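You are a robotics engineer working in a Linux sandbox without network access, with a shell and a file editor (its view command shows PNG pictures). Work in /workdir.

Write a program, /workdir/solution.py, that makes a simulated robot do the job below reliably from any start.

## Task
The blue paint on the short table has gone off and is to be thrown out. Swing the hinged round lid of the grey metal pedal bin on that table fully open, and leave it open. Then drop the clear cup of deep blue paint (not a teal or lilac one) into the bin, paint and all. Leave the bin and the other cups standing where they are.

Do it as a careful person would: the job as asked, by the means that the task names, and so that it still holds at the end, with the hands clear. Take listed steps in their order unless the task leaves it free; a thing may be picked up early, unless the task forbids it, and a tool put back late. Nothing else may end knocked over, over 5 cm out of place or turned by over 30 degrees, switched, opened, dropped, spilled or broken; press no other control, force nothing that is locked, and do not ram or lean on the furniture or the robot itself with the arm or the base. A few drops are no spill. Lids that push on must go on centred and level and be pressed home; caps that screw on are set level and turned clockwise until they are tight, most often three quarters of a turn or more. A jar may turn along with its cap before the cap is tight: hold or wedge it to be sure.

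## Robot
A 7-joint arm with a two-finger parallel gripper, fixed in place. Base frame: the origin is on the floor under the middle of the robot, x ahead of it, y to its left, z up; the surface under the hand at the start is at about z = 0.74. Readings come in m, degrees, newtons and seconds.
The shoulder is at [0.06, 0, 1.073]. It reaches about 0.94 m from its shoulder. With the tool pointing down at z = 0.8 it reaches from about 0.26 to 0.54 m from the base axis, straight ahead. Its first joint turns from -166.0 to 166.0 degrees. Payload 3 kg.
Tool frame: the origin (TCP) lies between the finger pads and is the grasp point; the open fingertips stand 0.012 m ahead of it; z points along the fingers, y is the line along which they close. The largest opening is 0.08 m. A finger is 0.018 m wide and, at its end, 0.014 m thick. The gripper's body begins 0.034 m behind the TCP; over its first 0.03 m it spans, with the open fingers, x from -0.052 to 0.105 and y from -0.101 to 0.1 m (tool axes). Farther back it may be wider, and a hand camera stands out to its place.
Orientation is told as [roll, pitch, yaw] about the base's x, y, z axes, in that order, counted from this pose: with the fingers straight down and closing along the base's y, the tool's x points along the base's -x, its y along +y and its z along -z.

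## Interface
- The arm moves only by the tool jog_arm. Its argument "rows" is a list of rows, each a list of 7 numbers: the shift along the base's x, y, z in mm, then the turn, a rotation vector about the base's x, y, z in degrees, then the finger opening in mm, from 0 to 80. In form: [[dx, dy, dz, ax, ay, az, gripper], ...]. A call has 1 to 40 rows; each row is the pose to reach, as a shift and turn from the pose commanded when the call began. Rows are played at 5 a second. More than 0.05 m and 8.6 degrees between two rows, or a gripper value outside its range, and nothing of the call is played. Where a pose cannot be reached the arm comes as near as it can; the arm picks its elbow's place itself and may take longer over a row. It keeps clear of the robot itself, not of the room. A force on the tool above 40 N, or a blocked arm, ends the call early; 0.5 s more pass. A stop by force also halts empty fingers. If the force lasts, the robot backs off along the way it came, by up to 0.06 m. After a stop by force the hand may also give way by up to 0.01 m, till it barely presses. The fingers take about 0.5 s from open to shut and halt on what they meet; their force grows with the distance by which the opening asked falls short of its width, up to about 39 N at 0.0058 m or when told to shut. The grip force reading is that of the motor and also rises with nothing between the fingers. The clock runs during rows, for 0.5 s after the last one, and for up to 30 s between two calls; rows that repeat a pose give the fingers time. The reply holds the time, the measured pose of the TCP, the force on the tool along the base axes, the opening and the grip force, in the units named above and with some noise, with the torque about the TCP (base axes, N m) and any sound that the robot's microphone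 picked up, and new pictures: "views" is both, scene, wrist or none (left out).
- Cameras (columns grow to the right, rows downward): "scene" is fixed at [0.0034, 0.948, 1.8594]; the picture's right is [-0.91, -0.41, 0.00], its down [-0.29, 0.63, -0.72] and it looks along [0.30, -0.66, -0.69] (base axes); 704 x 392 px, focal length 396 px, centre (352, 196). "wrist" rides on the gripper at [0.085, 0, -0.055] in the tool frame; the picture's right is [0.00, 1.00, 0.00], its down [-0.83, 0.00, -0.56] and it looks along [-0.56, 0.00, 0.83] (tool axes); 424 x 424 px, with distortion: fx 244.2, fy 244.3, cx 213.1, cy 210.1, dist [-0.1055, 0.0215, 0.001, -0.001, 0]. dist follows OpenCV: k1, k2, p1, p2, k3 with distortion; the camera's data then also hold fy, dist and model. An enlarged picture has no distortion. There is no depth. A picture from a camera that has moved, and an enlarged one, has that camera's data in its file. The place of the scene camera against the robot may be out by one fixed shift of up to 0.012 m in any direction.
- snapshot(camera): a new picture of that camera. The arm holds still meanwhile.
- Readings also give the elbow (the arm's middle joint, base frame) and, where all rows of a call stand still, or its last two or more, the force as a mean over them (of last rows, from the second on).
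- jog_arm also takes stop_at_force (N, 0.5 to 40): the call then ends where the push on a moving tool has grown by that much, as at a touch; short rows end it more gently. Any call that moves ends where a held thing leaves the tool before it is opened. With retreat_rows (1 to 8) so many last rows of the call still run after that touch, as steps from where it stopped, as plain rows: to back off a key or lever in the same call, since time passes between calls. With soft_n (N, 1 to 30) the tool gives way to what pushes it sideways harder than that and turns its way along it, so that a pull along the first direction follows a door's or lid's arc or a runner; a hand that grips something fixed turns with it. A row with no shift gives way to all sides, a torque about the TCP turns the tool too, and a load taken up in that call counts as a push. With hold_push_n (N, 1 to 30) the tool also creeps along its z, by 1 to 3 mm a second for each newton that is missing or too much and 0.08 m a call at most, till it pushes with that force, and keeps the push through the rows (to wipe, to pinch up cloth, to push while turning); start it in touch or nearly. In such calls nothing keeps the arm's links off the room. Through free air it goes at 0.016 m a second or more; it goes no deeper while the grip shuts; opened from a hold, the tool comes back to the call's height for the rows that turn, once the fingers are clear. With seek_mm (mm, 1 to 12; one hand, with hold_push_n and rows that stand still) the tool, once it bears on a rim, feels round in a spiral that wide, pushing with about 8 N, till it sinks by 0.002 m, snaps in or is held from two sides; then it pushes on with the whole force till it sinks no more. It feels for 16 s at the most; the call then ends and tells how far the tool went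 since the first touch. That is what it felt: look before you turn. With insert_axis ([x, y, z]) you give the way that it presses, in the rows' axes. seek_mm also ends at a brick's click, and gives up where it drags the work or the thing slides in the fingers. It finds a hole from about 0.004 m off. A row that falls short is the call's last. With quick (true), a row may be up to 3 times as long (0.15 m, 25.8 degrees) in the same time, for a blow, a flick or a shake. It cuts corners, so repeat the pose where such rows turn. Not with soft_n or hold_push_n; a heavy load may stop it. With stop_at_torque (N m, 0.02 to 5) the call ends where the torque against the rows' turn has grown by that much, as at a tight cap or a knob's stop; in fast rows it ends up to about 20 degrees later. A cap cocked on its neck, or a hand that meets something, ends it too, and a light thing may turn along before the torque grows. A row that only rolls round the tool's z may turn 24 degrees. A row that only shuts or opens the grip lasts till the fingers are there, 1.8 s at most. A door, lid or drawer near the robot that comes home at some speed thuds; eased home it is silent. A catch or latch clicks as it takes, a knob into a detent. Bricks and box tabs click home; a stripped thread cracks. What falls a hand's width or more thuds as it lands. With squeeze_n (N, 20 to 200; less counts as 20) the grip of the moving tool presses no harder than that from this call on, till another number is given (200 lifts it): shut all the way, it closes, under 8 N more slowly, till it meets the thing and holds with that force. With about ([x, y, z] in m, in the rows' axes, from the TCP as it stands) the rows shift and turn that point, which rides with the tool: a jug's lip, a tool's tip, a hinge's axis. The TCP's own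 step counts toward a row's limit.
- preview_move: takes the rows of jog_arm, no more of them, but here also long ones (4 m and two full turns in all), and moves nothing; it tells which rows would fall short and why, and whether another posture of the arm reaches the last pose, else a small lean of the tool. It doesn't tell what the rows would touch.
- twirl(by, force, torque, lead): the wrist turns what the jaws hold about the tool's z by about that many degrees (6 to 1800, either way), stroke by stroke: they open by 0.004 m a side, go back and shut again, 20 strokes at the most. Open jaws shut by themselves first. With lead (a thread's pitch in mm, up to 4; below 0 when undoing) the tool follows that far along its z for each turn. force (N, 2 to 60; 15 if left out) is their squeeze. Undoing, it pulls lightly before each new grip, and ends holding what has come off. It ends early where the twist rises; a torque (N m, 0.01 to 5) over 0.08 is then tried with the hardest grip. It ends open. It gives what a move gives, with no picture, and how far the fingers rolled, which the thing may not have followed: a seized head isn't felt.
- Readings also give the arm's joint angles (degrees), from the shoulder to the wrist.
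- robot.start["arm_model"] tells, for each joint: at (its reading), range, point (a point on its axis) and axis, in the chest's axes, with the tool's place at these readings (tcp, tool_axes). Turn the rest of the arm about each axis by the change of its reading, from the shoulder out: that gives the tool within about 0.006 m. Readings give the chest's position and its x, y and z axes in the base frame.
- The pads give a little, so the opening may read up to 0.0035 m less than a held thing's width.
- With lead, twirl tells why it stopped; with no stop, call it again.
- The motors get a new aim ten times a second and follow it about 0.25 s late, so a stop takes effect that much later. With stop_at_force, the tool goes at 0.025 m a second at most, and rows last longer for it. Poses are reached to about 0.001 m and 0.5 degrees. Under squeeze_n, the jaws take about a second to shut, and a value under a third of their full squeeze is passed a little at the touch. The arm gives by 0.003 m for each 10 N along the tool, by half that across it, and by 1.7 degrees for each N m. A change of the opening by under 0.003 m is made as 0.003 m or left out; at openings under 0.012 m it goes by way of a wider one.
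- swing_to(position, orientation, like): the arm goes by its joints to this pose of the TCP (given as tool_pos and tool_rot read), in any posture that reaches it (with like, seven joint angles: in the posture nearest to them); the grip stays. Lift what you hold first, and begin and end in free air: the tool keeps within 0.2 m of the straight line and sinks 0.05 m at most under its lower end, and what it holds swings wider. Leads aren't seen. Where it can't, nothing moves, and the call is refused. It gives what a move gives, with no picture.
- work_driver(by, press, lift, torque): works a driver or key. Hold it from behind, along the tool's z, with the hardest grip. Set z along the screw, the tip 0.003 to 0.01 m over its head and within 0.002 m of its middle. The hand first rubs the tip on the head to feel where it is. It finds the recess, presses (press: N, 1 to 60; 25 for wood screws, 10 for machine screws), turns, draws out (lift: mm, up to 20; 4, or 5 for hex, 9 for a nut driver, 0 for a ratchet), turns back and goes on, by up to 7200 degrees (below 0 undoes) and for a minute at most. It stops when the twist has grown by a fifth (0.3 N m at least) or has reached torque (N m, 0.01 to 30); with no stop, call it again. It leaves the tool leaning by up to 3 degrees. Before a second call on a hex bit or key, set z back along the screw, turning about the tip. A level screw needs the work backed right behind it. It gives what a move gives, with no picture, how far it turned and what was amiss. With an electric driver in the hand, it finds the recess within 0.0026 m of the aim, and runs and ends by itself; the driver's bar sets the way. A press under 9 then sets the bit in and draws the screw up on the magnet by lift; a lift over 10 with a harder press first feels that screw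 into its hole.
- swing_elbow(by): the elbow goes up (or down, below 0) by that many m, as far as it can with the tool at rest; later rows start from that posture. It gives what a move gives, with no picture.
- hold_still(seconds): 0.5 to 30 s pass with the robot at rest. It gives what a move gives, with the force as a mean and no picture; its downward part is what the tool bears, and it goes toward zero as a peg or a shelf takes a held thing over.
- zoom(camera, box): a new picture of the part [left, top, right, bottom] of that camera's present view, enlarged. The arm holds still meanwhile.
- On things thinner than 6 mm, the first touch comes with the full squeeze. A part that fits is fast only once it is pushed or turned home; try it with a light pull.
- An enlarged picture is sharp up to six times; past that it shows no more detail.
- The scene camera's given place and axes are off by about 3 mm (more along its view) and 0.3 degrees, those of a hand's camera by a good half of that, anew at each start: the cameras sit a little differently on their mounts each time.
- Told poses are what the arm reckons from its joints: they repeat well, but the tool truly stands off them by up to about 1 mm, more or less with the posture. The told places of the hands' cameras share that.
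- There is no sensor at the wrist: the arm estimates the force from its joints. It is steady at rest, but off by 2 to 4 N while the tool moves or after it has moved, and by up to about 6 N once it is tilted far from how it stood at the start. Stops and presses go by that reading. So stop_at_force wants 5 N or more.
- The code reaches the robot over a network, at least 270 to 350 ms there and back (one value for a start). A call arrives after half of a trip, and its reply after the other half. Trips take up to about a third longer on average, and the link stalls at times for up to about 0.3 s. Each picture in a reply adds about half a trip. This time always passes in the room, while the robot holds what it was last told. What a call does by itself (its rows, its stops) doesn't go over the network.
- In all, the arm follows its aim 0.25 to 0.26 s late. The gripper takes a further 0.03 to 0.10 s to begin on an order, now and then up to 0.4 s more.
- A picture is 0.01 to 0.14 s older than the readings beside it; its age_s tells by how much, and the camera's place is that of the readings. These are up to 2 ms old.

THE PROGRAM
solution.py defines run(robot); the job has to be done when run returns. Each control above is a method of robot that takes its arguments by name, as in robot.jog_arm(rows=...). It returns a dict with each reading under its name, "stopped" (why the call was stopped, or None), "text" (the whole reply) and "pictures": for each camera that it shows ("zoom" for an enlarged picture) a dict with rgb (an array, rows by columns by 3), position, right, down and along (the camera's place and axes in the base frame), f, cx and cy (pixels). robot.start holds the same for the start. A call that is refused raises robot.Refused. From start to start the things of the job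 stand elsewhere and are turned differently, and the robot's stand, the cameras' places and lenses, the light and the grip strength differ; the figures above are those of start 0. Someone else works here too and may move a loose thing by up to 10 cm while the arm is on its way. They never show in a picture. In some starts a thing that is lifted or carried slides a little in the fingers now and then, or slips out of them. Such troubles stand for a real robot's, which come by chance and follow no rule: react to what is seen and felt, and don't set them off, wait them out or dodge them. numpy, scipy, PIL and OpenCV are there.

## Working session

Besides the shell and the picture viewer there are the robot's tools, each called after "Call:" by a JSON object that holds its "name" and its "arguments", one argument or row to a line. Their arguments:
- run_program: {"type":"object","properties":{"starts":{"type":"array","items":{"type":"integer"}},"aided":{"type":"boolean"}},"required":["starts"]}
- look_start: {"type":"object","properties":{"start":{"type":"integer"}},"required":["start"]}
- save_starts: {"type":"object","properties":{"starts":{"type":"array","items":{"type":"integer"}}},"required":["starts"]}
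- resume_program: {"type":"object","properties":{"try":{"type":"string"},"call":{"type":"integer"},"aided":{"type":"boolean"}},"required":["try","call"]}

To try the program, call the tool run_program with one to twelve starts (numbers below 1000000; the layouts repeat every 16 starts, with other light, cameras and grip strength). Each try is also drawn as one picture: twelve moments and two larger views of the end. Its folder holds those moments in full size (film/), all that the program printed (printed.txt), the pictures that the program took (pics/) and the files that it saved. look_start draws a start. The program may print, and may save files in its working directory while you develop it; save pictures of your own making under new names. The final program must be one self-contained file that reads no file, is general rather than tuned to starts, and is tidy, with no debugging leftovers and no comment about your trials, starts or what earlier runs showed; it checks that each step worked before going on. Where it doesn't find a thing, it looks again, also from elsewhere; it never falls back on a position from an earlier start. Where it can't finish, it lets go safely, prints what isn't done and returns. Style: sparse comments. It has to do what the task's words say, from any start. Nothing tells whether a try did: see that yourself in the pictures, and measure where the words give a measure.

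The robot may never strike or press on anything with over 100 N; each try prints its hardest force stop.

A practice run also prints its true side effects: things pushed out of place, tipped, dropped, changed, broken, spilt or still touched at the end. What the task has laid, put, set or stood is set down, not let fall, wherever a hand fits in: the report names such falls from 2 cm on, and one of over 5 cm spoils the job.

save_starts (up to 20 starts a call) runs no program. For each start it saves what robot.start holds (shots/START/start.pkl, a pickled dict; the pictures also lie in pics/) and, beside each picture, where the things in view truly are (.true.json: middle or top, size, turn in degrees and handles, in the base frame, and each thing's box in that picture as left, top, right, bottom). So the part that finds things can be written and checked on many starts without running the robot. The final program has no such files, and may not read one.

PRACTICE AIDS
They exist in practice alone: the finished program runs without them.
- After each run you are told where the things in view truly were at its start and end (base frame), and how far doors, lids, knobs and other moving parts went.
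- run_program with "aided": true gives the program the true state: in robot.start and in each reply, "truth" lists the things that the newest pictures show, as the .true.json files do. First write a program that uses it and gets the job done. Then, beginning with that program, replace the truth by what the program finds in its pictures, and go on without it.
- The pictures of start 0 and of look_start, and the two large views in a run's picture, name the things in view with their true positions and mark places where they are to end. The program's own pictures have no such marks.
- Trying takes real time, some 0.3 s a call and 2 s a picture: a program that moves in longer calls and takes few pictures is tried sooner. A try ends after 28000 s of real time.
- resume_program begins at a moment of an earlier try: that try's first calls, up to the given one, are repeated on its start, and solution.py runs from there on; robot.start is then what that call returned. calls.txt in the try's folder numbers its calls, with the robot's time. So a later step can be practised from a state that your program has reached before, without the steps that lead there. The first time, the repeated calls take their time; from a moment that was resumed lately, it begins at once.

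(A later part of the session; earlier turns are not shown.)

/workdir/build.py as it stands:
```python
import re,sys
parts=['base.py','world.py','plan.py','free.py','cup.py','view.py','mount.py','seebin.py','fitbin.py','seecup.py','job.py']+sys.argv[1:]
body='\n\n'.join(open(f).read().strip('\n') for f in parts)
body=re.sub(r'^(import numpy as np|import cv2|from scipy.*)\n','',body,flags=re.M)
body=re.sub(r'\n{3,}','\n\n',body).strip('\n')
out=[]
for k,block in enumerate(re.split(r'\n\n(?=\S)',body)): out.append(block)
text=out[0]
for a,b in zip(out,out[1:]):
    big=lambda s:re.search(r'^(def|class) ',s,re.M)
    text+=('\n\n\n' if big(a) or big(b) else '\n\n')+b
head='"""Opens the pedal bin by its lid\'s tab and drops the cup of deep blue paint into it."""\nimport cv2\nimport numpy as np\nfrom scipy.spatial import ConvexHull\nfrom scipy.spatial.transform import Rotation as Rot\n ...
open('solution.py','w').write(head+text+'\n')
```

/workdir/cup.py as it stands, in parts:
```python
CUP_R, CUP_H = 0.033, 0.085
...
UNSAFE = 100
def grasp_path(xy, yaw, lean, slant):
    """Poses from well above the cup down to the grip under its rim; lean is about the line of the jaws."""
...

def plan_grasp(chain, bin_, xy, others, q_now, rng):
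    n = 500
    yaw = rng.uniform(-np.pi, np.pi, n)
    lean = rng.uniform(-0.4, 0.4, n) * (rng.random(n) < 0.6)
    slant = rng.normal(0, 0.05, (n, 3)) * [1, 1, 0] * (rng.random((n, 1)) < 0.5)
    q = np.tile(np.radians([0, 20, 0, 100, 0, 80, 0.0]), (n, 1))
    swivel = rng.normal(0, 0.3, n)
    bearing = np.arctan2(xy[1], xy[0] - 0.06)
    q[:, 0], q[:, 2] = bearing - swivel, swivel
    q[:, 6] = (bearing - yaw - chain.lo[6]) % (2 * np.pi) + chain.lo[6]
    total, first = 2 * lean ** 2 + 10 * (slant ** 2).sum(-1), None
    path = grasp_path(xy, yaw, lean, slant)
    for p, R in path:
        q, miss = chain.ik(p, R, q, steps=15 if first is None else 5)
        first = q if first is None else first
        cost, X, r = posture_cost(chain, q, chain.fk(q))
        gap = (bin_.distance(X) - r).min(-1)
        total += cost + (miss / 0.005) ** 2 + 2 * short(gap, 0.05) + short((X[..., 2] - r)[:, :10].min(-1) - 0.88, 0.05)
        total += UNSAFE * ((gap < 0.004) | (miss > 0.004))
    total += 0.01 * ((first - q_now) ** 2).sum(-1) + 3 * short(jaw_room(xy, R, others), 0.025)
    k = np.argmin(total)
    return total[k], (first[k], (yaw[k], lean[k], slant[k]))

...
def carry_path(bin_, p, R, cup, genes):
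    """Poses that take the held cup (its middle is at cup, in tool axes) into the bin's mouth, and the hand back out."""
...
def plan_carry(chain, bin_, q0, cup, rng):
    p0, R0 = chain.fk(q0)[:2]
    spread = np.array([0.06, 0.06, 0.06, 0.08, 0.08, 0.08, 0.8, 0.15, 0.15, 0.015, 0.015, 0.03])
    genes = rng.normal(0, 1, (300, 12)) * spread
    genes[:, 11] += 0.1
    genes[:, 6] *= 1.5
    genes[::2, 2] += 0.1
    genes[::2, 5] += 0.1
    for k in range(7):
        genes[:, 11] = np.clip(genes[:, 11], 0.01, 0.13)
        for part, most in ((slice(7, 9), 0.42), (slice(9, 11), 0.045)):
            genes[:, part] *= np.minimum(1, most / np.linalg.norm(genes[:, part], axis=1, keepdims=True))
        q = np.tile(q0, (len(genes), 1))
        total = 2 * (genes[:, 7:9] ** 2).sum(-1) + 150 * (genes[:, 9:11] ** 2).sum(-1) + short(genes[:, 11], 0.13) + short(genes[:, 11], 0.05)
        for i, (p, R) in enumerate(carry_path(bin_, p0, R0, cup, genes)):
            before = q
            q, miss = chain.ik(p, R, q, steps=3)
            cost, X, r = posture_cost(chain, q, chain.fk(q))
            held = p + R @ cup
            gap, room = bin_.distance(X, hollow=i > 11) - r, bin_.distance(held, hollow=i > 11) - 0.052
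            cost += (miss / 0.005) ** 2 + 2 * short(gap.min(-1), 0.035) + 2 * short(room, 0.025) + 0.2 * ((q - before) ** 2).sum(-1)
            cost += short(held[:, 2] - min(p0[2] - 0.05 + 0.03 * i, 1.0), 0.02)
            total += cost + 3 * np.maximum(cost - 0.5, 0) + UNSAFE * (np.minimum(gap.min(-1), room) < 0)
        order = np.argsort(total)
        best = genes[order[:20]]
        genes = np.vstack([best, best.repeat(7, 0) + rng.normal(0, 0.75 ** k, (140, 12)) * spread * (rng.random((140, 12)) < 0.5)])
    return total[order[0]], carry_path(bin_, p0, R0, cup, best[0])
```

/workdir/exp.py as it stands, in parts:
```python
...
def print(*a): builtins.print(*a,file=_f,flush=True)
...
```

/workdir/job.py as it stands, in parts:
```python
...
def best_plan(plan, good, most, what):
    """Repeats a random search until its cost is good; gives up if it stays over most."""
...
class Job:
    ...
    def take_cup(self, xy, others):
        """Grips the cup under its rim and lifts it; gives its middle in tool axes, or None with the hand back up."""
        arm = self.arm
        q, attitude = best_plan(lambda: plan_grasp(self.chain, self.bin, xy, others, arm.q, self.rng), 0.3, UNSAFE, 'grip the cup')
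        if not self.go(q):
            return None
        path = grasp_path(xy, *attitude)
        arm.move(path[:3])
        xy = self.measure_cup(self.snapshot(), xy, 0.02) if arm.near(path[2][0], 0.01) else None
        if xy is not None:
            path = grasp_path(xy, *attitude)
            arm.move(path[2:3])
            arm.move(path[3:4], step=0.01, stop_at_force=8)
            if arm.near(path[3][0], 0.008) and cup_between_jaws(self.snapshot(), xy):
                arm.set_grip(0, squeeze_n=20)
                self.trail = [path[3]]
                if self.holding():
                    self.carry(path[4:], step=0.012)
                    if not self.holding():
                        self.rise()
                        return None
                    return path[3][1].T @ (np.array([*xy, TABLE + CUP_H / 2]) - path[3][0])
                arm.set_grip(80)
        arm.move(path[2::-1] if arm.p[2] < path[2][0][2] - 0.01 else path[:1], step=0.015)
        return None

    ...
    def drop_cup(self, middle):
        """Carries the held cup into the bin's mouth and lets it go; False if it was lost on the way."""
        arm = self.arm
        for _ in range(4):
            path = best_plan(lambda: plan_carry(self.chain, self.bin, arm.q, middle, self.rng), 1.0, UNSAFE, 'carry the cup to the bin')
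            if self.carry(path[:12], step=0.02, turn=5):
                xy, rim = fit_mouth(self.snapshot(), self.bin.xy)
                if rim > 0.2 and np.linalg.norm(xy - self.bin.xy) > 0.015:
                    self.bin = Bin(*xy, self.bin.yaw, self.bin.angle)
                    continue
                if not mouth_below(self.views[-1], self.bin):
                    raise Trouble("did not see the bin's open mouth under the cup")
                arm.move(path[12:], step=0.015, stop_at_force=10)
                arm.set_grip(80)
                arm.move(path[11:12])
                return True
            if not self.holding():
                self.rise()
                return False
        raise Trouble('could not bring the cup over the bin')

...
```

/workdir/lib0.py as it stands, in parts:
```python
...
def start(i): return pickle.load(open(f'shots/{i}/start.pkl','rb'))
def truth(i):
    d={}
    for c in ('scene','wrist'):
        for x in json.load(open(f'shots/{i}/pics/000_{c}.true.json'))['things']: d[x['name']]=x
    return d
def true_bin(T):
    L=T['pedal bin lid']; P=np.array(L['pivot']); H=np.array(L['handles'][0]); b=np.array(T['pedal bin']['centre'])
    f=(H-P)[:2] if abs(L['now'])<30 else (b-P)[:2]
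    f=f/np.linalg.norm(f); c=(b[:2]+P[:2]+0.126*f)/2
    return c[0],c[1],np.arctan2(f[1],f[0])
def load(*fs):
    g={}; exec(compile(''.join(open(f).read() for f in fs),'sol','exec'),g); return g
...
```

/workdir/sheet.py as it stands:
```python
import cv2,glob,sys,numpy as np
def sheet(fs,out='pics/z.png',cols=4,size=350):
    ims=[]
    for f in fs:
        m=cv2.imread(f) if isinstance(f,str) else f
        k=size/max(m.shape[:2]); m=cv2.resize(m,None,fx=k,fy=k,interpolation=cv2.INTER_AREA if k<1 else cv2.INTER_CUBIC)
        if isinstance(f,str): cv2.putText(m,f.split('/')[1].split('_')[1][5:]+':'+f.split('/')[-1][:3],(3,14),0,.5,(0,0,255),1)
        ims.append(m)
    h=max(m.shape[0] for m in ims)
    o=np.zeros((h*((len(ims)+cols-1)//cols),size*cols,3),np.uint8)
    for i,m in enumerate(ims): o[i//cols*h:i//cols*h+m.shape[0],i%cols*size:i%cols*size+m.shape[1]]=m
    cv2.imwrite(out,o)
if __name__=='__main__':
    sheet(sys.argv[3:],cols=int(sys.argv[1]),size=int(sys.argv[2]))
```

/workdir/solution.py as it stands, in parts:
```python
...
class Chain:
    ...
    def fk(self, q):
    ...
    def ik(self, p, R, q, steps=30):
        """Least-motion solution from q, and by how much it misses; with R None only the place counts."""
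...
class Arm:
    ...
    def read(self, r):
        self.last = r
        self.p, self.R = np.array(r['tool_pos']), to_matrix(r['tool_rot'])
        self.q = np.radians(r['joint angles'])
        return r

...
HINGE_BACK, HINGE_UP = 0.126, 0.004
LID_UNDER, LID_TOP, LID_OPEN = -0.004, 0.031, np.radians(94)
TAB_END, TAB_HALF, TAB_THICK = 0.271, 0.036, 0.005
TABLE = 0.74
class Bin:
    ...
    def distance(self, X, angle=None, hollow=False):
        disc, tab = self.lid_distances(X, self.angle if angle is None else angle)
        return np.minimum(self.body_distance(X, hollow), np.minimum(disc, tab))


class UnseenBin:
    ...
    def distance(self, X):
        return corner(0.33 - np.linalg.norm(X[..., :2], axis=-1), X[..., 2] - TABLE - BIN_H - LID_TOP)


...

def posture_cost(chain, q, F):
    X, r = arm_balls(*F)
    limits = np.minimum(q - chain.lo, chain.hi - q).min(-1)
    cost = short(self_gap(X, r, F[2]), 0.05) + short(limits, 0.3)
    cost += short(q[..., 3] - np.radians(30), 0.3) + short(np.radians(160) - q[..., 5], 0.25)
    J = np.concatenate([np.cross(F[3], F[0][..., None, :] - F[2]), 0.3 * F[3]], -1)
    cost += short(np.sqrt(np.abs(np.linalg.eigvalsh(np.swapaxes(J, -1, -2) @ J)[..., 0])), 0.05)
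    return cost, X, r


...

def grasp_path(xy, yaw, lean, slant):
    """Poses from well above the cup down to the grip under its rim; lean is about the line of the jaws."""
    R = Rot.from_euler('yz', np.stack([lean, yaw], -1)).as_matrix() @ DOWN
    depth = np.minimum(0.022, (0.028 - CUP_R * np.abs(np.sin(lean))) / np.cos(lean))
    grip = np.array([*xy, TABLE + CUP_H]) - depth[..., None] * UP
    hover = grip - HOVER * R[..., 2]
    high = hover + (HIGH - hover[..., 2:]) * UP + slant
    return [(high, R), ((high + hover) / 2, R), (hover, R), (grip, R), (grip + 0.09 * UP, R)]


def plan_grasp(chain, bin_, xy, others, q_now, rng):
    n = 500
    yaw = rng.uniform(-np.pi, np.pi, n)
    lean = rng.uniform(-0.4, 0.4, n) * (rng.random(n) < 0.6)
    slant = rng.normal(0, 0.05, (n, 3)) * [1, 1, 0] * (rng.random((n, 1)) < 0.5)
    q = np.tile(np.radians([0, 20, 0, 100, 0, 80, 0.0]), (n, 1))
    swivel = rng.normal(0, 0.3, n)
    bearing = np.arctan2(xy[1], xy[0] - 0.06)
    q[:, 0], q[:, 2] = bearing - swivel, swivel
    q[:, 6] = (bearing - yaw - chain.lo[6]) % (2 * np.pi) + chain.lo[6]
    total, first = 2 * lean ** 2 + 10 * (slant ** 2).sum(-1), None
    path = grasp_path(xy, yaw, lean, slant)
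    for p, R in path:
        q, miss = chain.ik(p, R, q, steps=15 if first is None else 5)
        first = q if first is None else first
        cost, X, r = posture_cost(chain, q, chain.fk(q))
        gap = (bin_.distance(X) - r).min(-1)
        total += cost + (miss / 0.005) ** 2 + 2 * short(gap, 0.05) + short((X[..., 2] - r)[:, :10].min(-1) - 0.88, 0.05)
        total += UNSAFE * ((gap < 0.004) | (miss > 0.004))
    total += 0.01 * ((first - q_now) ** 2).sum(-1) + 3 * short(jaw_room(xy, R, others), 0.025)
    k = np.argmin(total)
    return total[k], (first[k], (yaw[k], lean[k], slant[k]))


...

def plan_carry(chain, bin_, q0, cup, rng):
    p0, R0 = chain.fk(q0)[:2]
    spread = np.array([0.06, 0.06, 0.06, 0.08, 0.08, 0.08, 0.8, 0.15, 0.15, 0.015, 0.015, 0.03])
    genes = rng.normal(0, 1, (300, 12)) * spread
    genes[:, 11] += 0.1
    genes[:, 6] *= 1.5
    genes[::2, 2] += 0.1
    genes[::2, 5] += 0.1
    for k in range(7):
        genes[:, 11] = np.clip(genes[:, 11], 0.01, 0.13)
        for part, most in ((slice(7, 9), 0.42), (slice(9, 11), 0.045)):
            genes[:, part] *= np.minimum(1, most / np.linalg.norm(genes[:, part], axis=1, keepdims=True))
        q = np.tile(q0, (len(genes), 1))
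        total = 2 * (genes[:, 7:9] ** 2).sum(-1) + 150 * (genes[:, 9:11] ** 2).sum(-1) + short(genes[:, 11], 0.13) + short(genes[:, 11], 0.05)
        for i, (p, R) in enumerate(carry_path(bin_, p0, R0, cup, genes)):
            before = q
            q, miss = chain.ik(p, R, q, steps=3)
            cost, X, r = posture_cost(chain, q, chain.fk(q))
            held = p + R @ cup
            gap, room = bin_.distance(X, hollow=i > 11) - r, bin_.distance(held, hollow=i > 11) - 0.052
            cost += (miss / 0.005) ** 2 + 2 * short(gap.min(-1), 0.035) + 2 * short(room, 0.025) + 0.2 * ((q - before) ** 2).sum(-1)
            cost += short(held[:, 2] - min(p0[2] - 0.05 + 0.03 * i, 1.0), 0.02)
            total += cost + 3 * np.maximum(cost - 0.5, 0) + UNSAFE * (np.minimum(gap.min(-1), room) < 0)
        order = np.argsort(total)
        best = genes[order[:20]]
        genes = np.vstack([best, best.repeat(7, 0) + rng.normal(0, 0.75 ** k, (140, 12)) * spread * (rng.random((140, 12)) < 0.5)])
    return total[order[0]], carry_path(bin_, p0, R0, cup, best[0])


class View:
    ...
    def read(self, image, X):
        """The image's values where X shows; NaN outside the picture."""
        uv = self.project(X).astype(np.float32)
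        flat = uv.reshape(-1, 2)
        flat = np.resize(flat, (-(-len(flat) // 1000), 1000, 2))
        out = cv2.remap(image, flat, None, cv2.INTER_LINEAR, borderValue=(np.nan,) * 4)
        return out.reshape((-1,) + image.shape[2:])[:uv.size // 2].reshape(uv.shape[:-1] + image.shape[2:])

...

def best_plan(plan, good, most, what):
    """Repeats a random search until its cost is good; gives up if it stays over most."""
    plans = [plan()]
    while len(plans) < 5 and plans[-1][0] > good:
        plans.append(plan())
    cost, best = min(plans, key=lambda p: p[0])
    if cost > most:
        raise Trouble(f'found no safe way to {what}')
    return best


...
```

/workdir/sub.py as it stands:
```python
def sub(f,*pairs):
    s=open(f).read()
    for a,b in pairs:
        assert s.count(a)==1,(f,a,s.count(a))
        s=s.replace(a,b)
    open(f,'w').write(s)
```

View /workdir/pics/z.png

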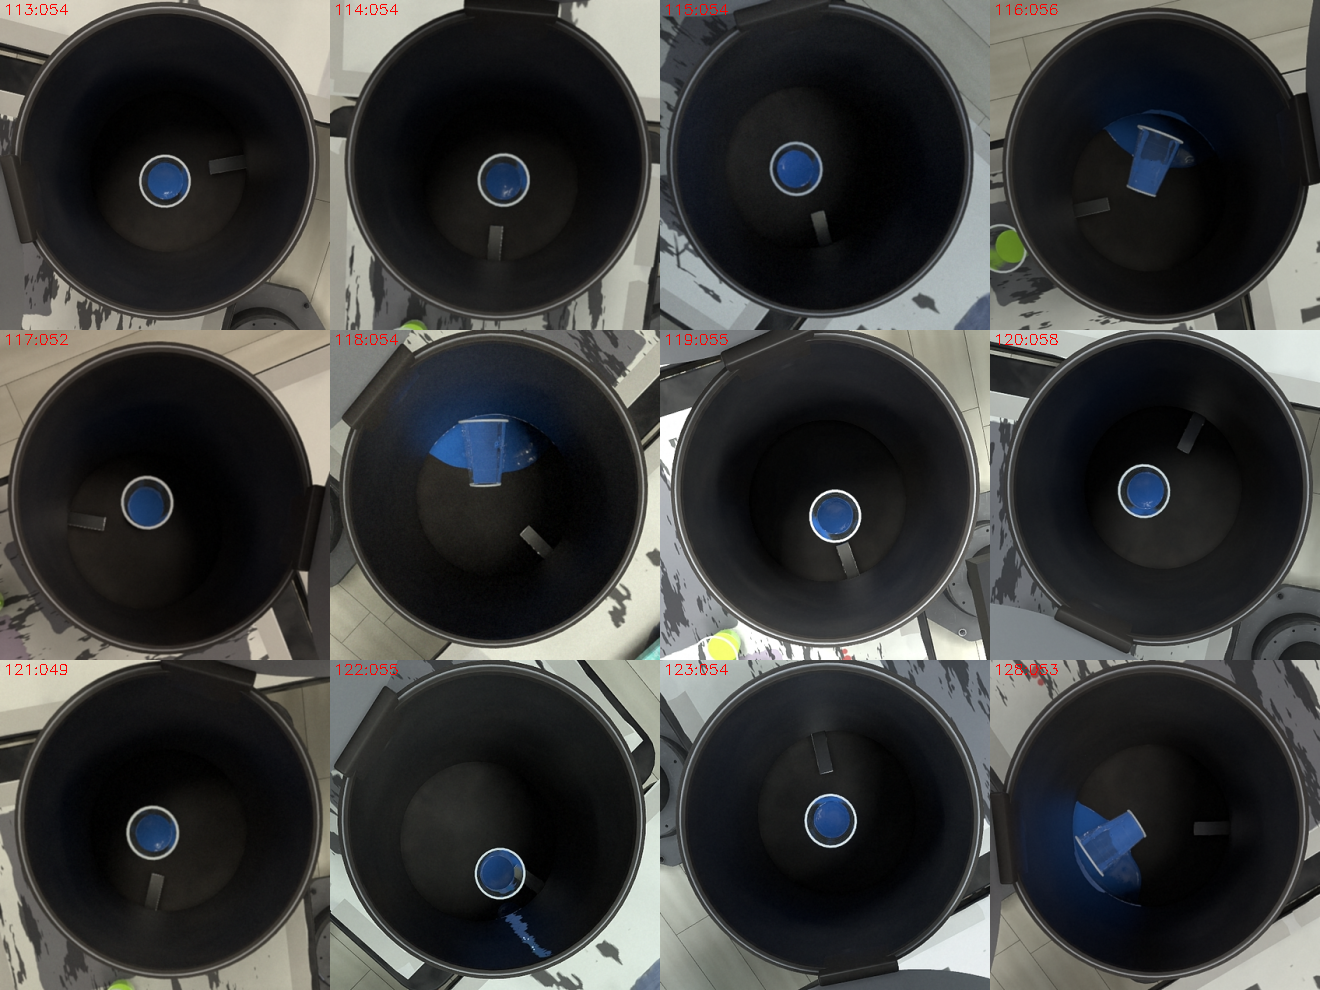

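```bash
cd /workdir && cat > t_tip.py <<'E'
import json,glob,sys,numpy as np
from scipy.spatial.transform import Rotation as Rot
for d in sorted(glob.glob('runs/01[5689]_start*')+glob.glob('runs/02*_start*')):
    js=sorted(glob.glob(d+'/pics/*_wrist.json'))
    P=[json.load(open(j)) for j in js]
    z=[p['position'][2] for p in P]
    k=int(np.argmin(z))
    A=lambda p:np.array([p['right'],p['down'],p['along']]).T
    if k+1>=len(P): continue
    D=A(P[k+1])@A(P[k]).T
    tilt=np.degrees(np.arccos(np.clip(D[2,2],-1,1)))
    T=np.array([[0,1,0],[-.83,0,-.56],[-.56,0,.83]]).T
    lean=np.degrees(np.arccos(np.clip(-(A(P[k])@T.T)[2,2]/1.00125,-1,1)))
    print(d,'tilt %.1f'%tilt,'lean %.1f'%lean,np.round(P[k+1]['position'],3))
E
python3 t_tip.py
```

```text
runs/015_start100 tilt 18.3 lean 0.0 [0.423 0.767 1.268]
runs/015_start101 tilt 21.5 lean 0.5 [0.449 0.704 1.263]
runs/015_start102 tilt 19.3 lean 0.0 [0.53  0.439 1.224]
runs/016_start103 tilt 3.0 lean 14.8 [0.358 0.377 1.264]
runs/016_start104 tilt 11.4 lean 8.4 [0.467 0.429 1.224]
runs/016_start105 tilt 1.8 lean 0.0 [0.463 0.45  1.247]
runs/016_start106 tilt 24.4 lean 4.3 [0.508 0.468 1.215]
runs/016_start107 tilt 2.6 lean 1.0 [0.354 0.378 1.248]
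runs/016_start108 tilt 3.4 lean 20.7 [0.55  0.475 1.275]
runs/016_start109 tilt 13.0 lean 0.7 [0.385 0.751 1.262]
runs/016_start110 tilt 3.1 lean 3.4 [0.335 0.429 1.254]
runs/016_start111 tilt 0.0 lean 18.2 [0.634 0.071 1.273]
runs/016_start112 tilt 14.6 lean 12.6 [0.177 0.529 1.223]
runs/018_start113 tilt 6.4 lean 13.4 [0.555 0.376 1.256]
runs/018_start114 tilt 5.8 lean 0.0 [0.498 0.5   1.248]
runs/018_start115 tilt 2.5 lean 14.9 [0.649 0.236 1.269]
runs/018_start116 tilt 16.0 lean 0.0 [0.447 0.662 1.234]
runs/018_start117 tilt 19.7 lean 0.3 [0.45  0.726 1.261]
runs/018_start118 tilt 14.5 lean 0.0 [0.357 0.414 1.262]
runs/018_start119 tilt 3.4 lean 17.1 [0.369 0.384 1.268]
runs/018_start120 tilt 11.2 lean 6.7 [0.543 0.438 1.217]
runs/018_start121 tilt 4.3 lean 0.4 [0.462 0.443 1.242]
runs/018_start122 tilt 23.2 lean 0.0 [0.377 0.416 1.236]
runs/018_start123 tilt 1.9 lean 0.4 [0.268 0.412 1.248]
runs/018_start128 tilt 17.8 lean 12.7 [0.167 0.5   1.233]
```

```bash
cd /workdir && fs=""; for d in runs/015_start* runs/016_start*; do fs="$fs $(ls $d/pics/*zoom.png | tail -2 | head -1)"; done; python3 sheet.py 5 260 $fs
```

```text
(no output)
```

View /workdir/pics/z.png

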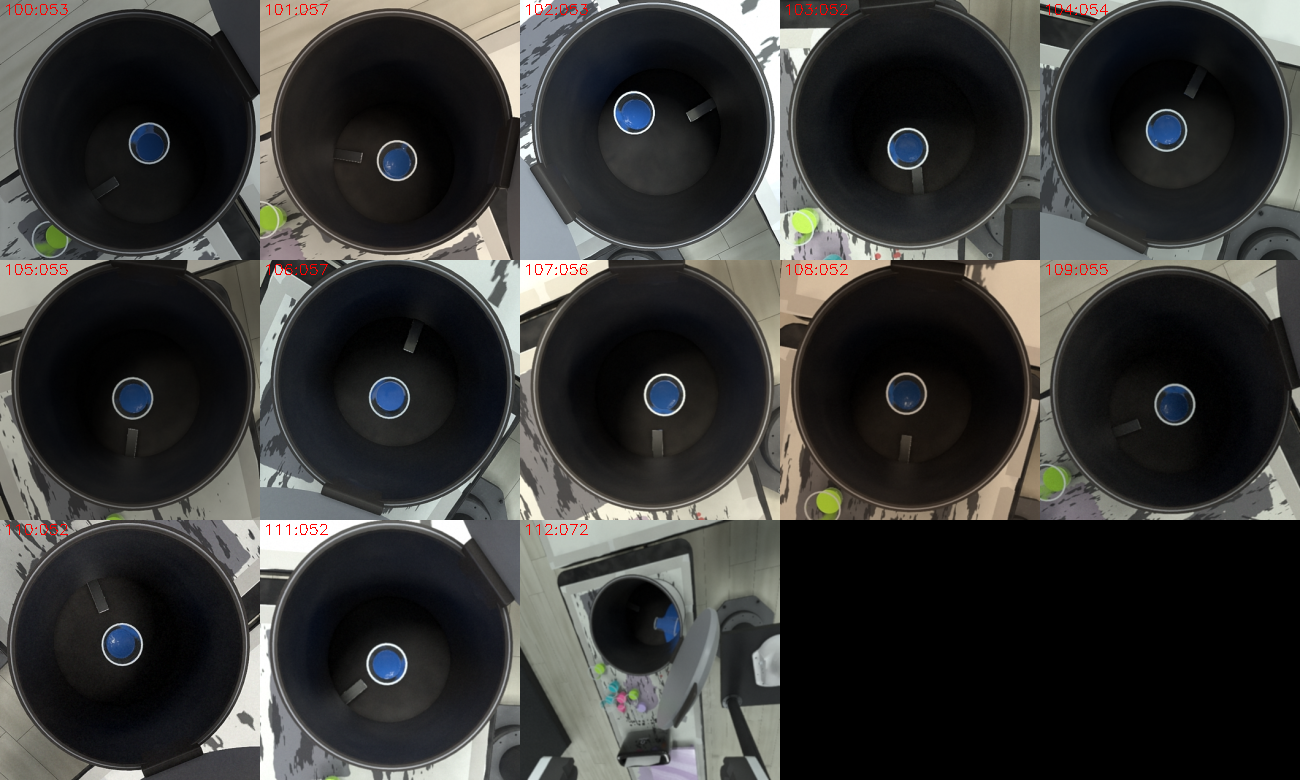

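```bash
cd /workdir && cat sub.py lib0.py | head -80; ls shots | head -100 | tr '\n' ' '; cat shots/0/pics/*scene.true.json | head -c 1500; nproc
```

```text
def sub(f,*pairs):
    s=open(f).read()
    for a,b in pairs:
        assert s.count(a)==1,(f,a,s.count(a))
        s=s.replace(a,b)
    open(f,'w').write(s)
import numpy as np, json, cv2, pickle
def loadpic(f):
    p=json.load(open(f+'.json')); p={k:(np.array(v) if isinstance(v,list) else v) for k,v in p.items()}
    p['rgb']=cv2.imread(f+'.png')[...,::-1].copy(); return p
def back(p,u,v,z):
    d=p['along']+p['right']*(u-p['cx'])/p['f']+p['down']*(v-p['cy'])/p['f']
    return p['position']+d*(z-p['position'][2])/d[2]
def proj(p,X):
    d=np.asarray(X,float)-p['position']; z=d@p['along']; x=d@p['right']/z; y=d@p['down']/z
    if 'dist' in p and p['dist'] is not None:
        k1,k2,p1,p2,k3=p['dist']; r=x*x+y*y; g=1+r*(k1+r*(k2+r*k3))
        x,y=x*g+2*p1*x*y+p2*(r+2*x*x),y*g+p1*(r+2*y*y)+2*p2*x*y
    return np.stack([p['cx']+p['f']*x,p['cy']+p.get('fy',p['f'])*y],-1)
def tri(obs):
    A=np.zeros((3,3));b=np.zeros(3)
    for p,u,v in obs:
        d=p['along']+p['right']*(u-p['cx'])/p['f']+p['down']*(v-p['cy'])/p['f']; d/=np.linalg.norm(d)
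        M=np.eye(3)-np.outer(d,d); A+=M; b+=M@p['position']
    x=np.linalg.solve(A,b); return x,[np.round(proj(p,x)-(u,v),1) for p,u,v in obs]
def shot(i,c='scene'): return pickle.load(open(f'shots/{i}/start.pkl','rb'))['pictures'][c]
def start(i): return pickle.load(open(f'shots/{i}/start.pkl','rb'))
def truth(i):
    d={}
    for c in ('scene','wrist'):
        for x in json.load(open(f'shots/{i}/pics/000_{c}.true.json'))['things']: d[x['name']]=x
    return d
def true_bin(T):
    L=T['pedal bin lid']; P=np.array(L['pivot']); H=np.array(L['handles'][0]); b=np.array(T['pedal bin']['centre'])
    f=(H-P)[:2] if abs(L['now'])<30 else (b-P)[:2]
    f=f/np.linalg.norm(f); c=(b[:2]+P[:2]+0.126*f)/2
    return c[0],c[1],np.arctan2(f[1],f[0])
def load(*fs):
    g={}; exec(compile(''.join(open(f).read() for f in fs),'sol','exec'),g); return g
import glob
def logs(pat='runs/0*/log.pkl'):
    d={}
    for f in sorted(glob.glob(pat)):
        L=pickle.load(open(f,'rb'))
        if len(L)>12: d[int(f.split('start')[1].split('/')[0])]=L
    return dict(sorted(d.items()))
def get(L,tag,cam): return [e for e in L if e['tag']==tag and e['cam']==cam]
def tr(e):
    d={}
    for x in e['truth']: d.setdefault(x['name'],x)
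    return d
0 1 10 11 12 13 14 15 2 3 32 33 34 35 36 37 38 39 4 40 41 42 43 44 45 46 47 48 49 5 50 51 52 53 54 55 56 57 58 59 6 60 61 62 63 64 65 66 67 68 69 7 70 71 72 73 74 75 76 77 78 79 8 80 81 82 83 84 85 86 87 88 89 9 90 91 {"time_s": 0.0, "things": [{"name": "pedal bin lid", "centre": [0.286, 0.48, 1.103], "handles": [[0.356, 0.596, 1.091]], "moves": "turns", "axis": [0.85, -0.52, 0.0], "pivot": [0.22, 0.372, 1.089], "now": -0.0, "shut_open": [0.0, 94.0], "box": [263, 228, 379, 319]}, {"name": "paint cup", "centre": [0.055, 0.437, 0.783], "size": [0.066, 0.063, 0.085], "yaw": -32.0, "tilt": 0, "foot_top_z": [0.74, 0.825], "box": [401, 332, 426, 366]}, {"name": "pedal bin", "centre": [0.285, 0.479, 0.912], "size": [0.25, 0.25, 0.345], "yaw": 149.0, "tilt": 0, "foot_top_z": [0.74, 1.085], "box": [281, 235, 377, 383]}]}2
```

```bash
cd /workdir && cat > t_carry.py <<'E'
import sys,time
from lib0 import *
src=open('solution.py').read()
old="total = 2 * (genes[:, 7:9] ** 2).sum(-1) + 150"
W=[float(w) for w in sys.argv[1].split(',')]
G=[]
for w in W:
    g={}; assert old in src
    exec(src.replace(old,"total = %g * (genes[:, 7:9] ** 2).sum(-1) + 150"%w),g); G.append(g)
for i in range(int(sys.argv[2]),int(sys.argv[3])):
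    T=truth(i)
    for j in (32,48,64):
        if 'paint cup' not in T or 'pedal bin lid' not in T or 'pedal bin' not in T: T={**truth(i+j),**T}
    g=G[0]; ch=g['Chain'](start(i)); b=g['Bin'](*true_bin(T),g['LID_OPEN']); xy=np.array(T['paint cup']['centre'][:2])
    rng=np.random.default_rng(i)
    q,att=g['best_plan'](lambda:g['plan_grasp'](ch,b,xy,np.zeros((0,2)),np.radians(start(i)['joint angles']),rng),.3,100,'')
    path=g['grasp_path'](xy,*att)
    for p,R in path: q,_=ch.ik(p,R,q)
    cup=path[3][1].T@(np.array([*xy,.74+.0425])-path[3][0]); R0=R
    s='%2d lean %3.0f |'%(i,np.degrees(att[1]))
    for g in G:
        plans=[g['plan_carry'](ch,b,q,cup,rng) for _ in range(2)]
        c,P=min(plans,key=lambda p:p[0])
        qq=q; gap=1; room=1; ms=0; pc=0
        for k,(p,R) in enumerate(P):
            qq,m=ch.ik(p,R,qq); cc,X,r=g['posture_cost'](ch,qq,ch.fk(qq)); gap=min(gap,(b.distance(X,hollow=k>11)-r).min()); room=min(room,b.distance(p+R@cup,hollow=k>11)-.052); ms=max(ms,m); pc=max(pc,cc)
        held=p+R@cup
        s+=' c%5.1f tilt%3.0f z%4.0f off%3.0f gap%3.0f room%3.0f pc%.2f |'%(c,np.degrees(np.arccos(min(1,(R@R0.T)[2,2]))),1000*(held[2]-b.top),1000*np.linalg.norm(held[:2]-b.xy),gap*1000,room*1000,pc)
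    print(s,flush=True)
E
(python3 t_carry.py 2,10,30 0 8 > /tmp/a.txt 2>&1 &  python3 t_carry.py 2,10,30 8 16 > /tmp/b.txt 2>&1; wait); cat /tmp/a.txt /tmp/b.txt
```

```text
 0 lean -12 | c  1.6 tilt 14 z  53 off 36 gap 25 room 33 pc0.04 | c  1.6 tilt 10 z  46 off 43 gap 31 room 32 pc0.04 | c  2.5 tilt  7 z  55 off 26 gap 20 room 24 pc0.01 |
 1 lean  12 | c  0.2 tilt  1 z -21 off  4 gap 36 room 33 pc0.00 | c  0.2 tilt  2 z -21 off  6 gap 34 room 33 pc0.00 | c  0.2 tilt  1 z -22 off 17 gap 34 room 33 pc0.00 |
 2 lean   0 | c  0.2 tilt  7 z -19 off 10 gap 32 room 33 pc0.00 | c  0.2 tilt  1 z -15 off 15 gap 35 room 33 pc0.00 | c  0.3 tilt  1 z -21 off  6 gap 34 room 33 pc0.00 |
 3 lean  15 | c  0.2 tilt  3 z -20 off  6 gap 35 room 33 pc0.00 | c  0.3 tilt  2 z -23 off  7 gap 31 room 33 pc0.00 | c  0.3 tilt  0 z -18 off 16 gap 36 room 33 pc0.00 |
 4 lean   0 | c  0.5 tilt 18 z -13 off 16 gap 34 room 33 pc0.00 | c  1.0 tilt 11 z  12 off 38 gap 40 room 24 pc0.01 | c  1.9 tilt 12 z  -5 off 36 gap 34 room 25 pc0.01 |
 5 lean  -0 | c  0.7 tilt 24 z  16 off 12 gap 32 room 33 pc0.00 | c  1.5 tilt 15 z   5 off 38 gap 35 room 23 pc0.14 | c  3.1 tilt 16 z  30 off 45 gap 32 room 22 pc0.06 |
 6 lean   0 | c  0.8 tilt 18 z  -1 off 35 gap 30 room 26 pc0.00 | c  1.7 tilt 14 z  18 off 36 gap 32 room 26 pc0.34 | c  1.9 tilt  9 z  45 off 35 gap 26 room 29 pc0.00 |
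 7 lean  18 | c  0.1 tilt  2 z -22 off  6 gap 37 room 33 pc0.00 | c  0.1 tilt  2 z -22 off 13 gap 34 room 33 pc0.00 | c  0.2 tilt  1 z -17 off  3 gap 39 room 33 pc0.00 |
 8 lean  -4 | c  0.8 tilt 21 z  16 off  6 gap 31 room 33 pc0.00 | c  1.0 tilt 11 z   4 off 31 gap 32 room 25 pc0.00 | c  1.4 tilt  6 z  29 off 28 gap 26 room 33 pc0.00 |
 9 lean   0 | c  0.1 tilt  4 z -22 off 10 gap 33 room 33 pc0.00 | c  0.2 tilt  2 z -11 off  2 gap 43 room 33 pc0.00 | c  0.2 tilt  1 z -24 off  5 gap 34 room 33 pc0.00 |
10 lean  -0 | c  1.4 tilt 17 z  33 off 33 gap 30 room 30 pc0.14 | c  2.5 tilt 15 z  18 off 40 gap 26 room 23 pc0.28 | c  2.0 tilt  9 z  37 off 45 gap 25 room 25 pc0.03 |
11 lean  -0 | c  0.1 tilt  1 z -21 off  2 gap 34 room 33 pc0.00 | c  0.2 tilt  3 z  -5 off  8 gap 36 room 33 pc0.00 | c  0.2 tilt  0 z -16 off 11 gap 35 room 33 pc0.00 |
12 lean  19 | c  0.2 tilt  2 z -19 off  7 gap 36 room 33 pc0.00 | c  0.2 tilt  1 z -25 off 10 gap 32 room 33 pc0.00 | c  0.2 tilt  2 z -11 off  1 gap 42 room 33 pc0.00 |
13 lean   0 | c  0.3 tilt  8 z  -7 off 15 gap 32 room 33 pc0.01 | c  0.6 tilt  5 z   0 off 32 gap 46 room 29 pc0.00 | c  0.6 tilt  3 z -19 off 35 gap 28 room 26 pc0.04 |
14 lean   6 | c  0.1 tilt  1 z -23 off  2 gap 36 room 27 pc0.00 | c  0.1 tilt  1 z -23 off  3 gap 35 room 33 pc0.00 | c  0.1 tilt  1 z -21 off  3 gap 37 room 33 pc0.00 |
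15 lean  17 | c  0.2 tilt  3 z -27 off 10 gap 33 room 33 pc0.00 | c  0.2 tilt  1 z -25 off  6 gap 33 room 28 pc0.00 | c  0.2 tilt  2 z -22 off  4 gap 34 room 33 pc0.00 |
```

```bash
cd /workdir && cat > t_carry2.py <<'E'
import sys,time
from lib0 import *
src=open('solution.py').read()
old="total = 2 * (genes[:, 7:9] ** 2).sum(-1) + 150"
src=src.replace(old,"total = %s * (genes[:, 7:9] ** 2).sum(-1) + 150"%sys.argv[1])
o2="lean = rng.uniform(-0.4, 0.4, n) * (rng.random(n) < 0.6)"
assert o2 in src
src=src.replace(o2,"lean = rng.uniform(*LEAN, n)")
g={}; exec(src,g)
for i in range(int(sys.argv[2]),int(sys.argv[3])):
    T=truth(i)
    for j in (32,48,64):
        if 'paint cup' not in T or 'pedal bin lid' not in T or 'pedal bin' not in T: T={**truth(i+j),**T}
    ch=g['Chain'](start(i)); b=g['Bin'](*true_bin(T),g['LID_OPEN']); xy=np.array(T['paint cup']['centre'][:2])
    rng=np.random.default_rng(i)
    s='%2d '%i
    for L in ((-.4,-.22),(-.2,.2),(.22,.4)):
        g['LEAN']=L
        t=time.process_time()
        gc,(q,att)=g['plan_grasp'](ch,b,xy,np.zeros((0,2)),np.radians(start(i)['joint angles']),rng)
        t1=time.process_time()
        path=g['grasp_path'](xy,*att)
        for p,R in path: q,_=ch.ik(p,R,q)
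        cup=path[3][1].T@(np.array([*xy,.74+.0425])-path[3][0]); R0=R
        plans=[g['plan_carry'](ch,b,q,cup,rng) for _ in range(2)]
        t2=time.process_time()
        c,P=min(plans,key=lambda p:p[0])
        qq=q; gap=1; room=1; ms=0; pc=0
        for k,(p,R) in enumerate(P):
            qq,m=ch.ik(p,R,qq); cc,X,r=g['posture_cost'](ch,qq,ch.fk(qq)); gap=min(gap,(b.distance(X,hollow=k>11)-r).min()); room=min(room,b.distance(p+R@cup,hollow=k>11)-.052); ms=max(ms,m); pc=max(pc,cc)
        held=p+R@cup
        s+=' L%3.0f g%5.1f c%5.1f tilt%3.0f z%4.0f off%3.0f gap%3.0f |'%(np.degrees(att[1]),gc,c,np.degrees(np.arccos(min(1,(R@R0.T)[2,2]))),1000*(held[2]-b.top),1000*np.linalg.norm(held[:2]-b.xy),gap*1000)
    print(s,'%.1f %.1f'%(t1-t,(t2-t1)/2),flush=True)
E
(python3 t_carry2.py 10 0 8 > /tmp/a.txt 2>&1 &  python3 t_carry2.py 10 8 16 > /tmp/b.txt 2>&1; wait); cat /tmp/a.txt /tmp/b.txt
```

```text
 0  L-16 g  0.7 c  1.9 tilt  4 z  68 off 40 gap 29 | L-11 g  0.7 c  1.4 tilt 11 z  52 off 24 gap 28 | L 18 g  1.2 c  1.6 tilt  7 z  32 off 26 gap 21 | 0.1 0.6
 1  L-14 g  0.3 c  0.3 tilt  2 z  -1 off  1 gap 31 | L 11 g  0.1 c  0.2 tilt  2 z -23 off  4 gap 35 | L 14 g  0.2 c  0.2 tilt  0 z -16 off  8 gap 40 | 0.1 0.6
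 2  L-13 g  0.2 c  0.3 tilt  2 z  -2 off  8 gap 32 | L  2 g  0.0 c  0.3 tilt  3 z -13 off 15 gap 36 | L 13 g  0.1 c  0.3 tilt  3 z -16 off  5 gap 38 | 0.1 0.6
 3  L-13 g  0.2 c  0.3 tilt  1 z   0 off  3 gap 32 | L 11 g  0.1 c  0.3 tilt  2 z -24 off 14 gap 31 | L 14 g  0.1 c  0.3 tilt  3 z  -9 off 12 gap 41 | 0.1 0.6
 4  L-14 g  0.2 c  0.7 tilt  6 z   7 off 22 gap 29 | L -1 g  0.1 c  1.2 tilt 11 z  -7 off 36 gap 29 | L 13 g  0.3 c  0.5 tilt  4 z  -4 off 21 gap 45 | 0.1 0.6
 5  L-13 g  0.1 c  0.7 tilt  7 z  15 off 37 gap 33 | L  1 g  0.0 c  1.5 tilt 16 z  27 off 41 gap 41 | L 13 g  0.1 c  0.8 tilt 11 z -10 off 20 gap 33 | 0.1 0.6
 6  L-13 g  0.1 c  1.3 tilt  7 z  40 off 41 gap 36 | L -1 g  0.0 c  1.9 tilt 12 z  39 off 33 gap 23 | L 13 g  0.2 c  0.9 tilt 10 z  23 off  8 gap 30 | 0.1 0.6
 7  L-13 g  1.2 c  0.3 tilt  4 z  -8 off 13 gap 33 | L 10 g  0.4 c  0.2 tilt  3 z -16 off  5 gap 37 | L 16 g  0.3 c  0.2 tilt  2 z -23 off  9 gap 32 | 0.1 0.6
 8  L-14 g  0.1 c  0.9 tilt  6 z  29 off 13 gap 29 | L -4 g  0.1 c  1.7 tilt 16 z  30 off 29 gap 26 | L 18 g  0.3 c  0.8 tilt  9 z  11 off 11 gap 36 | 0.1 0.6
 9  L-13 g  0.1 c  0.2 tilt  2 z   0 off  4 gap 34 | L  2 g  0.0 c  0.2 tilt  2 z -15 off 14 gap 39 | L 13 g  0.1 c  0.2 tilt  3 z -25 off 15 gap 34 | 0.1 0.6
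10  L-13 g  0.2 c  1.8 tilt 12 z  13 off 36 gap 23 | L  1 g  0.0 c  1.8 tilt 16 z  22 off 38 gap 29 | L 13 g  0.1 c  0.9 tilt  8 z  -7 off 35 gap 33 | 0.1 0.6
11  L-13 g  0.2 c  0.3 tilt  2 z  -1 off  8 gap 32 | L  0 g  0.1 c  0.1 tilt  2 z -20 off  4 gap 36 | L 13 g  0.1 c  0.1 tilt  1 z -22 off  9 gap 35 | 0.1 0.7
12  L-19 g  0.4 c  0.4 tilt  2 z   4 off  3 gap 29 | L-11 g  0.7 c  0.4 tilt  2 z   1 off 18 gap 34 | L 18 g  0.3 c  0.2 tilt  1 z -23 off 15 gap 33 | 0.1 0.6
13  L-13 g  0.2 c  0.4 tilt  6 z   3 off  7 gap 32 | L  0 g  0.0 c  0.5 tilt  5 z -10 off 36 gap 35 | L 13 g  0.1 c  0.4 tilt  3 z -21 off  9 gap 37 | 0.1 0.6
14  L-14 g  0.3 c  0.3 tilt  5 z  -4 off  7 gap 31 | L  4 g  0.1 c  0.1 tilt  0 z -16 off  3 gap 40 | L 13 g  0.1 c  0.1 tilt  0 z -24 off  6 gap 34 | 0.1 0.6
15  L-16 g  0.3 c  0.3 tilt  3 z -11 off 27 gap 33 | L 11 g  0.4 c  0.2 tilt  1 z -13 off  2 gap 42 | L 17 g  0.2 c  0.2 tilt  1 z -18 off  8 gap 38 | 0.1 0.7
```

```bash
cd /workdir && grep -n "def plan_grasp" *.py | grep -v "solution\|t_" ; python3 - <<'E'
from sub import sub
sub('cup.py',
("def plan_grasp(chain, bin_, xy, others, q_now, rng):\n    n = 500",
 "def held_middle(xy, p, R):\n    return R.T @ (np.array([*xy, TABLE + CUP_H / 2]) - p)\n\n\ndef plan_grasp(chain, bin_, xy, others, q_now, leans, rng):\n    n = 500"),
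("lean = rng.uniform(-0.4, 0.4, n) * (rng.random(n) < 0.6)","lean = rng.uniform(*leans, n)"),
("return total[k], (first[k], (yaw[k], lean[k], slant[k]))","return total[k], first[k], q[k], (yaw[k], lean[k], slant[k])"),
("total = 2 * (genes[:, 7:9] ** 2).sum(-1) + 150","total = 12 * (genes[:, 7:9] ** 2).sum(-1) + 150"),
("    return total[order[0]], carry_path(bin_, p0, R0, cup, best[0])\n",
'''    return total[order[0]], carry_path(bin_, p0, R0, cup, best[0])


def plan_take(chain, bin_, xy, others, q_now, rng):
    """The grip, upright or leaning either way, that also serves best for bringing the cup level into the bin."""
    plans = []
    for leans in ((-0.4, -0.2), (-0.15, 0.15), (0.2, 0.4)):
        cost, first, last, attitude = plan_grasp(chain, bin_, xy, others, q_now, leans, rng)
        cost += plan_carry(chain, bin_, last, held_middle(xy, *grasp_path(xy, *attitude)[3]), rng)[0]
        plans.append((cost, (first, attitude)))
    return min(plans, key=lambda p: p[0])
'''))
sub('job.py',
("plan_grasp(self.chain, self.bin, xy, others, arm.q, self.rng), 0.3, UNSAFE, 'grip the cup')","plan_take(self.chain, self.bin, xy, others, arm.q, self.rng), 1.2, UNSAFE, 'take the cup to the bin')"),
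("return path[3][1].T @ (np.array([*xy, TABLE + CUP_H / 2]) - path[3][0])","return held_middle(xy, *path[3])"),
("self.rng), 1.0, UNSAFE, 'carry the cup to the bin')","self.rng), 0.7, UNSAFE, 'carry the cup to the bin')"))
E
python3 build.py && python3 -c "import solution" && diff old/solution_v2.py solution.py
cat > t_take.py <<'E'
import sys,time
from lib0 import *
import solution as S
rng0=np.random.default_rng(int(sys.argv[1]))
for i in range(16):
    T=truth(i)
    for j in (32,48,64):
        if 'paint cup' not in T or 'pedal bin lid' not in T or 'pedal bin' not in T: T={**truth(i+j),**T}
    ch=S.Chain(start(i)); b=S.Bin(*true_bin(T),S.LID_OPEN); xy=np.array(T['paint cup']['centre'][:2])
    if int(sys.argv[1]):
        while True:
            a=rng0.uniform(0,6.28); n=xy+rng0.uniform(.04,.1)*np.array([np.cos(a),np.sin(a)])
            if np.linalg.norm(n-b.xy)>.18: break
        xy=n
    rng=np.random.default_rng(i); t=time.process_time()
    try: q,att=S.best_plan(lambda:S.plan_take(ch,b,xy,np.zeros((0,2)),np.radians(start(i)['joint angles']),rng),1.2,100,'take')
    except S.Trouble as e: print(i,e,xy,b.xy,np.linalg.norm(xy-b.xy)); continue
    path=S.grasp_path(xy,*att); g0=1
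    for p,R in path:
        q,_=ch.ik(p,R,q); cc,X,r=S.posture_cost(ch,q,ch.fk(q)); g0=min(g0,(b.distance(X)-r).min())
    cup=S.held_middle(xy,*path[3]); R0=R
    P=S.best_plan(lambda:S.plan_carry(ch,b,q,cup,rng),.7,100,'carry')
    qq=q; gap=1
    for k,(p,R) in enumerate(P):
        qq,m=ch.ik(p,R,qq); cc,X,r=S.posture_cost(ch,qq,ch.fk(qq)); gap=min(gap,(b.distance(X,hollow=k>11)-r).min())
    held=p+R@cup
    print('%2d d%4.0f L%3.0f g0 %3.0f tilt%3.0f z%4.0f off%3.0f gap%3.0f  t%.1f'%(i,1000*np.linalg.norm(xy-b.xy),np.degrees(att[1]),g0*1000,np.degrees(np.arccos(min(1,(R@R0.T)[2,2]))),1000*(held[2]-b.top),1000*np.linalg.norm(held[:2]-b.xy),gap*1000,time.process_time()-t),flush=True)
E
(python3 t_take.py 0 > /tmp/a.txt 2>&1 &  python3 t_take.py 1 > /tmp/b.txt 2>&1; wait); cat /tmp/a.txt; echo; cat /tmp/b.txt
```

```text
cup.py:15:def plan_grasp(chain, bin_, xy, others, q_now, rng):
385c385,389
< def plan_grasp(chain, bin_, xy, others, q_now, rng):
---
> def held_middle(xy, p, R):
>     return R.T @ (np.array([*xy, TABLE + CUP_H / 2]) - p)
> 
> 
> def plan_grasp(chain, bin_, xy, others, q_now, leans, rng):
388c392
<     lean = rng.uniform(-0.4, 0.4, n) * (rng.random(n) < 0.6)
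---
>     lean = rng.uniform(*leans, n)
406c410
<     return total[k], (first[k], (yaw[k], lean[k], slant[k]))
---
>     return total[k], first[k], q[k], (yaw[k], lean[k], slant[k])
448c452
<         total = 2 * (genes[:, 7:9] ** 2).sum(-1) + 150 * (genes[:, 9:11] ** 2).sum(-1) + short(genes[:, 11], 0.13) + short(genes[:, 11], 0.05)
---
>         total = 12 * (genes[:, 7:9] ** 2).sum(-1) + 150 * (genes[:, 9:11] ** 2).sum(-1) + short(genes[:, 11], 0.13) + short(genes[:, 11], 0.05)
463a468,477
> def plan_take(chain, bin_, xy, others, q_now, rng):
>     """The grip, upright or leaning either way, that also serves best for bringing the cup level into the bin."""
>     plans = []
>     for leans in ((-0.4, -0.2), (-0.15, 0.15), (0.2, 0.4)):
>         cost, first, last, attitude = plan_grasp(chain, bin_, xy, others, q_now, leans, rng)
>         cost += plan_carry(chain, bin_, last, held_middle(xy, *grasp_path(xy, *attitude)[3]), rng)[0]
>         plans.append((cost, (first, attitude)))
>     return min(plans, key=lambda p: p[0])
> 
> 
961c975
<         q, attitude = best_plan(lambda: plan_grasp(self.chain, self.bin, xy, others, arm.q, self.rng), 0.3, UNSAFE, 'grip the cup')
---
>         q, attitude = best_plan(lambda: plan_take(self.chain, self.bin, xy, others, arm.q, self.rng), 1.2, UNSAFE, 'take the cup to the bin')
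979c993
<                     return path[3][1].T @ (np.array([*xy, TABLE + CUP_H / 2]) - path[3][0])
---
>                     return held_middle(xy, *path[3])
996c1010
<             path = best_plan(lambda: plan_carry(self.chain, self.bin, arm.q, middle, self.rng), 1.0, UNSAFE, 'carry the cup to the bin')
---
>             path = best_plan(lambda: plan_carry(self.chain, self.bin, arm.q, middle, self.rng), 0.7, UNSAFE, 'carry the cup to the bin')
 0 d 234 L 22 g0  38 tilt  1 z  28 off 38 gap 27  t13.6
 1 d 376 L 12 g0 138 tilt  1 z -19 off  1 gap 38  t2.8
 2 d 381 L -1 g0 176 tilt  0 z -16 off  7 gap 33  t2.8
 3 d 488 L  8 g0 242 tilt  3 z -15 off 14 gap 29  t2.8
 4 d 351 L-13 g0  81 tilt  3 z   8 off 33 gap 33  t5.2
 5 d 276 L-12 g0 101 tilt  9 z  18 off 35 gap 32  t5.3
 6 d 282 L-12 g0  87 tilt  4 z  36 off 19 gap 29  t12.1
 7 d 240 L 16 g0  43 tilt  2 z -19 off  7 gap 35  t2.9
 8 d 254 L -9 g0  48 tilt  0 z  23 off 40 gap 31  t5.5
 9 d 287 L -1 g0  94 tilt  1 z -19 off 14 gap 37  t3.0
10 d 295 L 12 g0  49 tilt  8 z  33 off 31 gap 29  t14.0
11 d 351 L  3 g0 144 tilt  0 z -19 off  8 gap 38  t2.8
12 d 412 L 20 g0 151 tilt  1 z -19 off  7 gap 35  t2.8
13 d 417 L  0 g0 214 tilt  4 z  -6 off 31 gap 36  t2.8
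14 d 308 L  5 g0  99 tilt  0 z -27 off  3 gap 34  t2.8
15 d 400 L 16 g0 159 tilt  1 z -19 off  6 gap 38  t2.9

 0 d 331 L-13 g0  51 tilt  6 z  38 off 23 gap 21  t13.7
 1 d 307 L  0 g0  97 tilt  2 z -19 off  1 gap 36  t2.7
 2 d 389 L -1 g0 175 tilt  2 z -22 off  2 gap 33  t2.8
 3 d 449 L 18 g0 200 tilt  2 z -13 off  9 gap 40  t2.7
 4 d 382 L 12 g0 168 tilt  4 z -12 off 27 gap 35  t2.8
 5 d 318 L 12 g0  82 tilt 12 z  13 off 23 gap 35  t5.0
 6 d 324 L 12 g0  49 tilt  6 z  23 off 29 gap 33  t5.2
 7 d 256 L -1 g0  50 tilt  2 z -12 off 13 gap 40  t2.8
 8 d 227 L-18 g0  45 tilt  4 z  28 off 23 gap 45  t11.4
 9 d 263 L -1 g0  70 tilt  1 z -20 off 15 gap 34  t2.8
10 d 312 L 12 g0  54 tilt  8 z  18 off 35 gap 26  t14.1
11 d 449 L 13 g0 209 tilt  2 z -23 off  6 gap 36  t3.0
12 d 363 L 14 g0 113 tilt  1 z -22 off  7 gap 32  t2.9
13 d 468 L  5 g0 239 tilt  5 z -10 off 28 gap 41  t2.8
14 d 252 L  1 g0  52 tilt  1 z -25 off 11 gap 35  t2.8
15 d 443 L 22 g0 202 tilt  1 z -24 off  5 gap 34  t2.8
```

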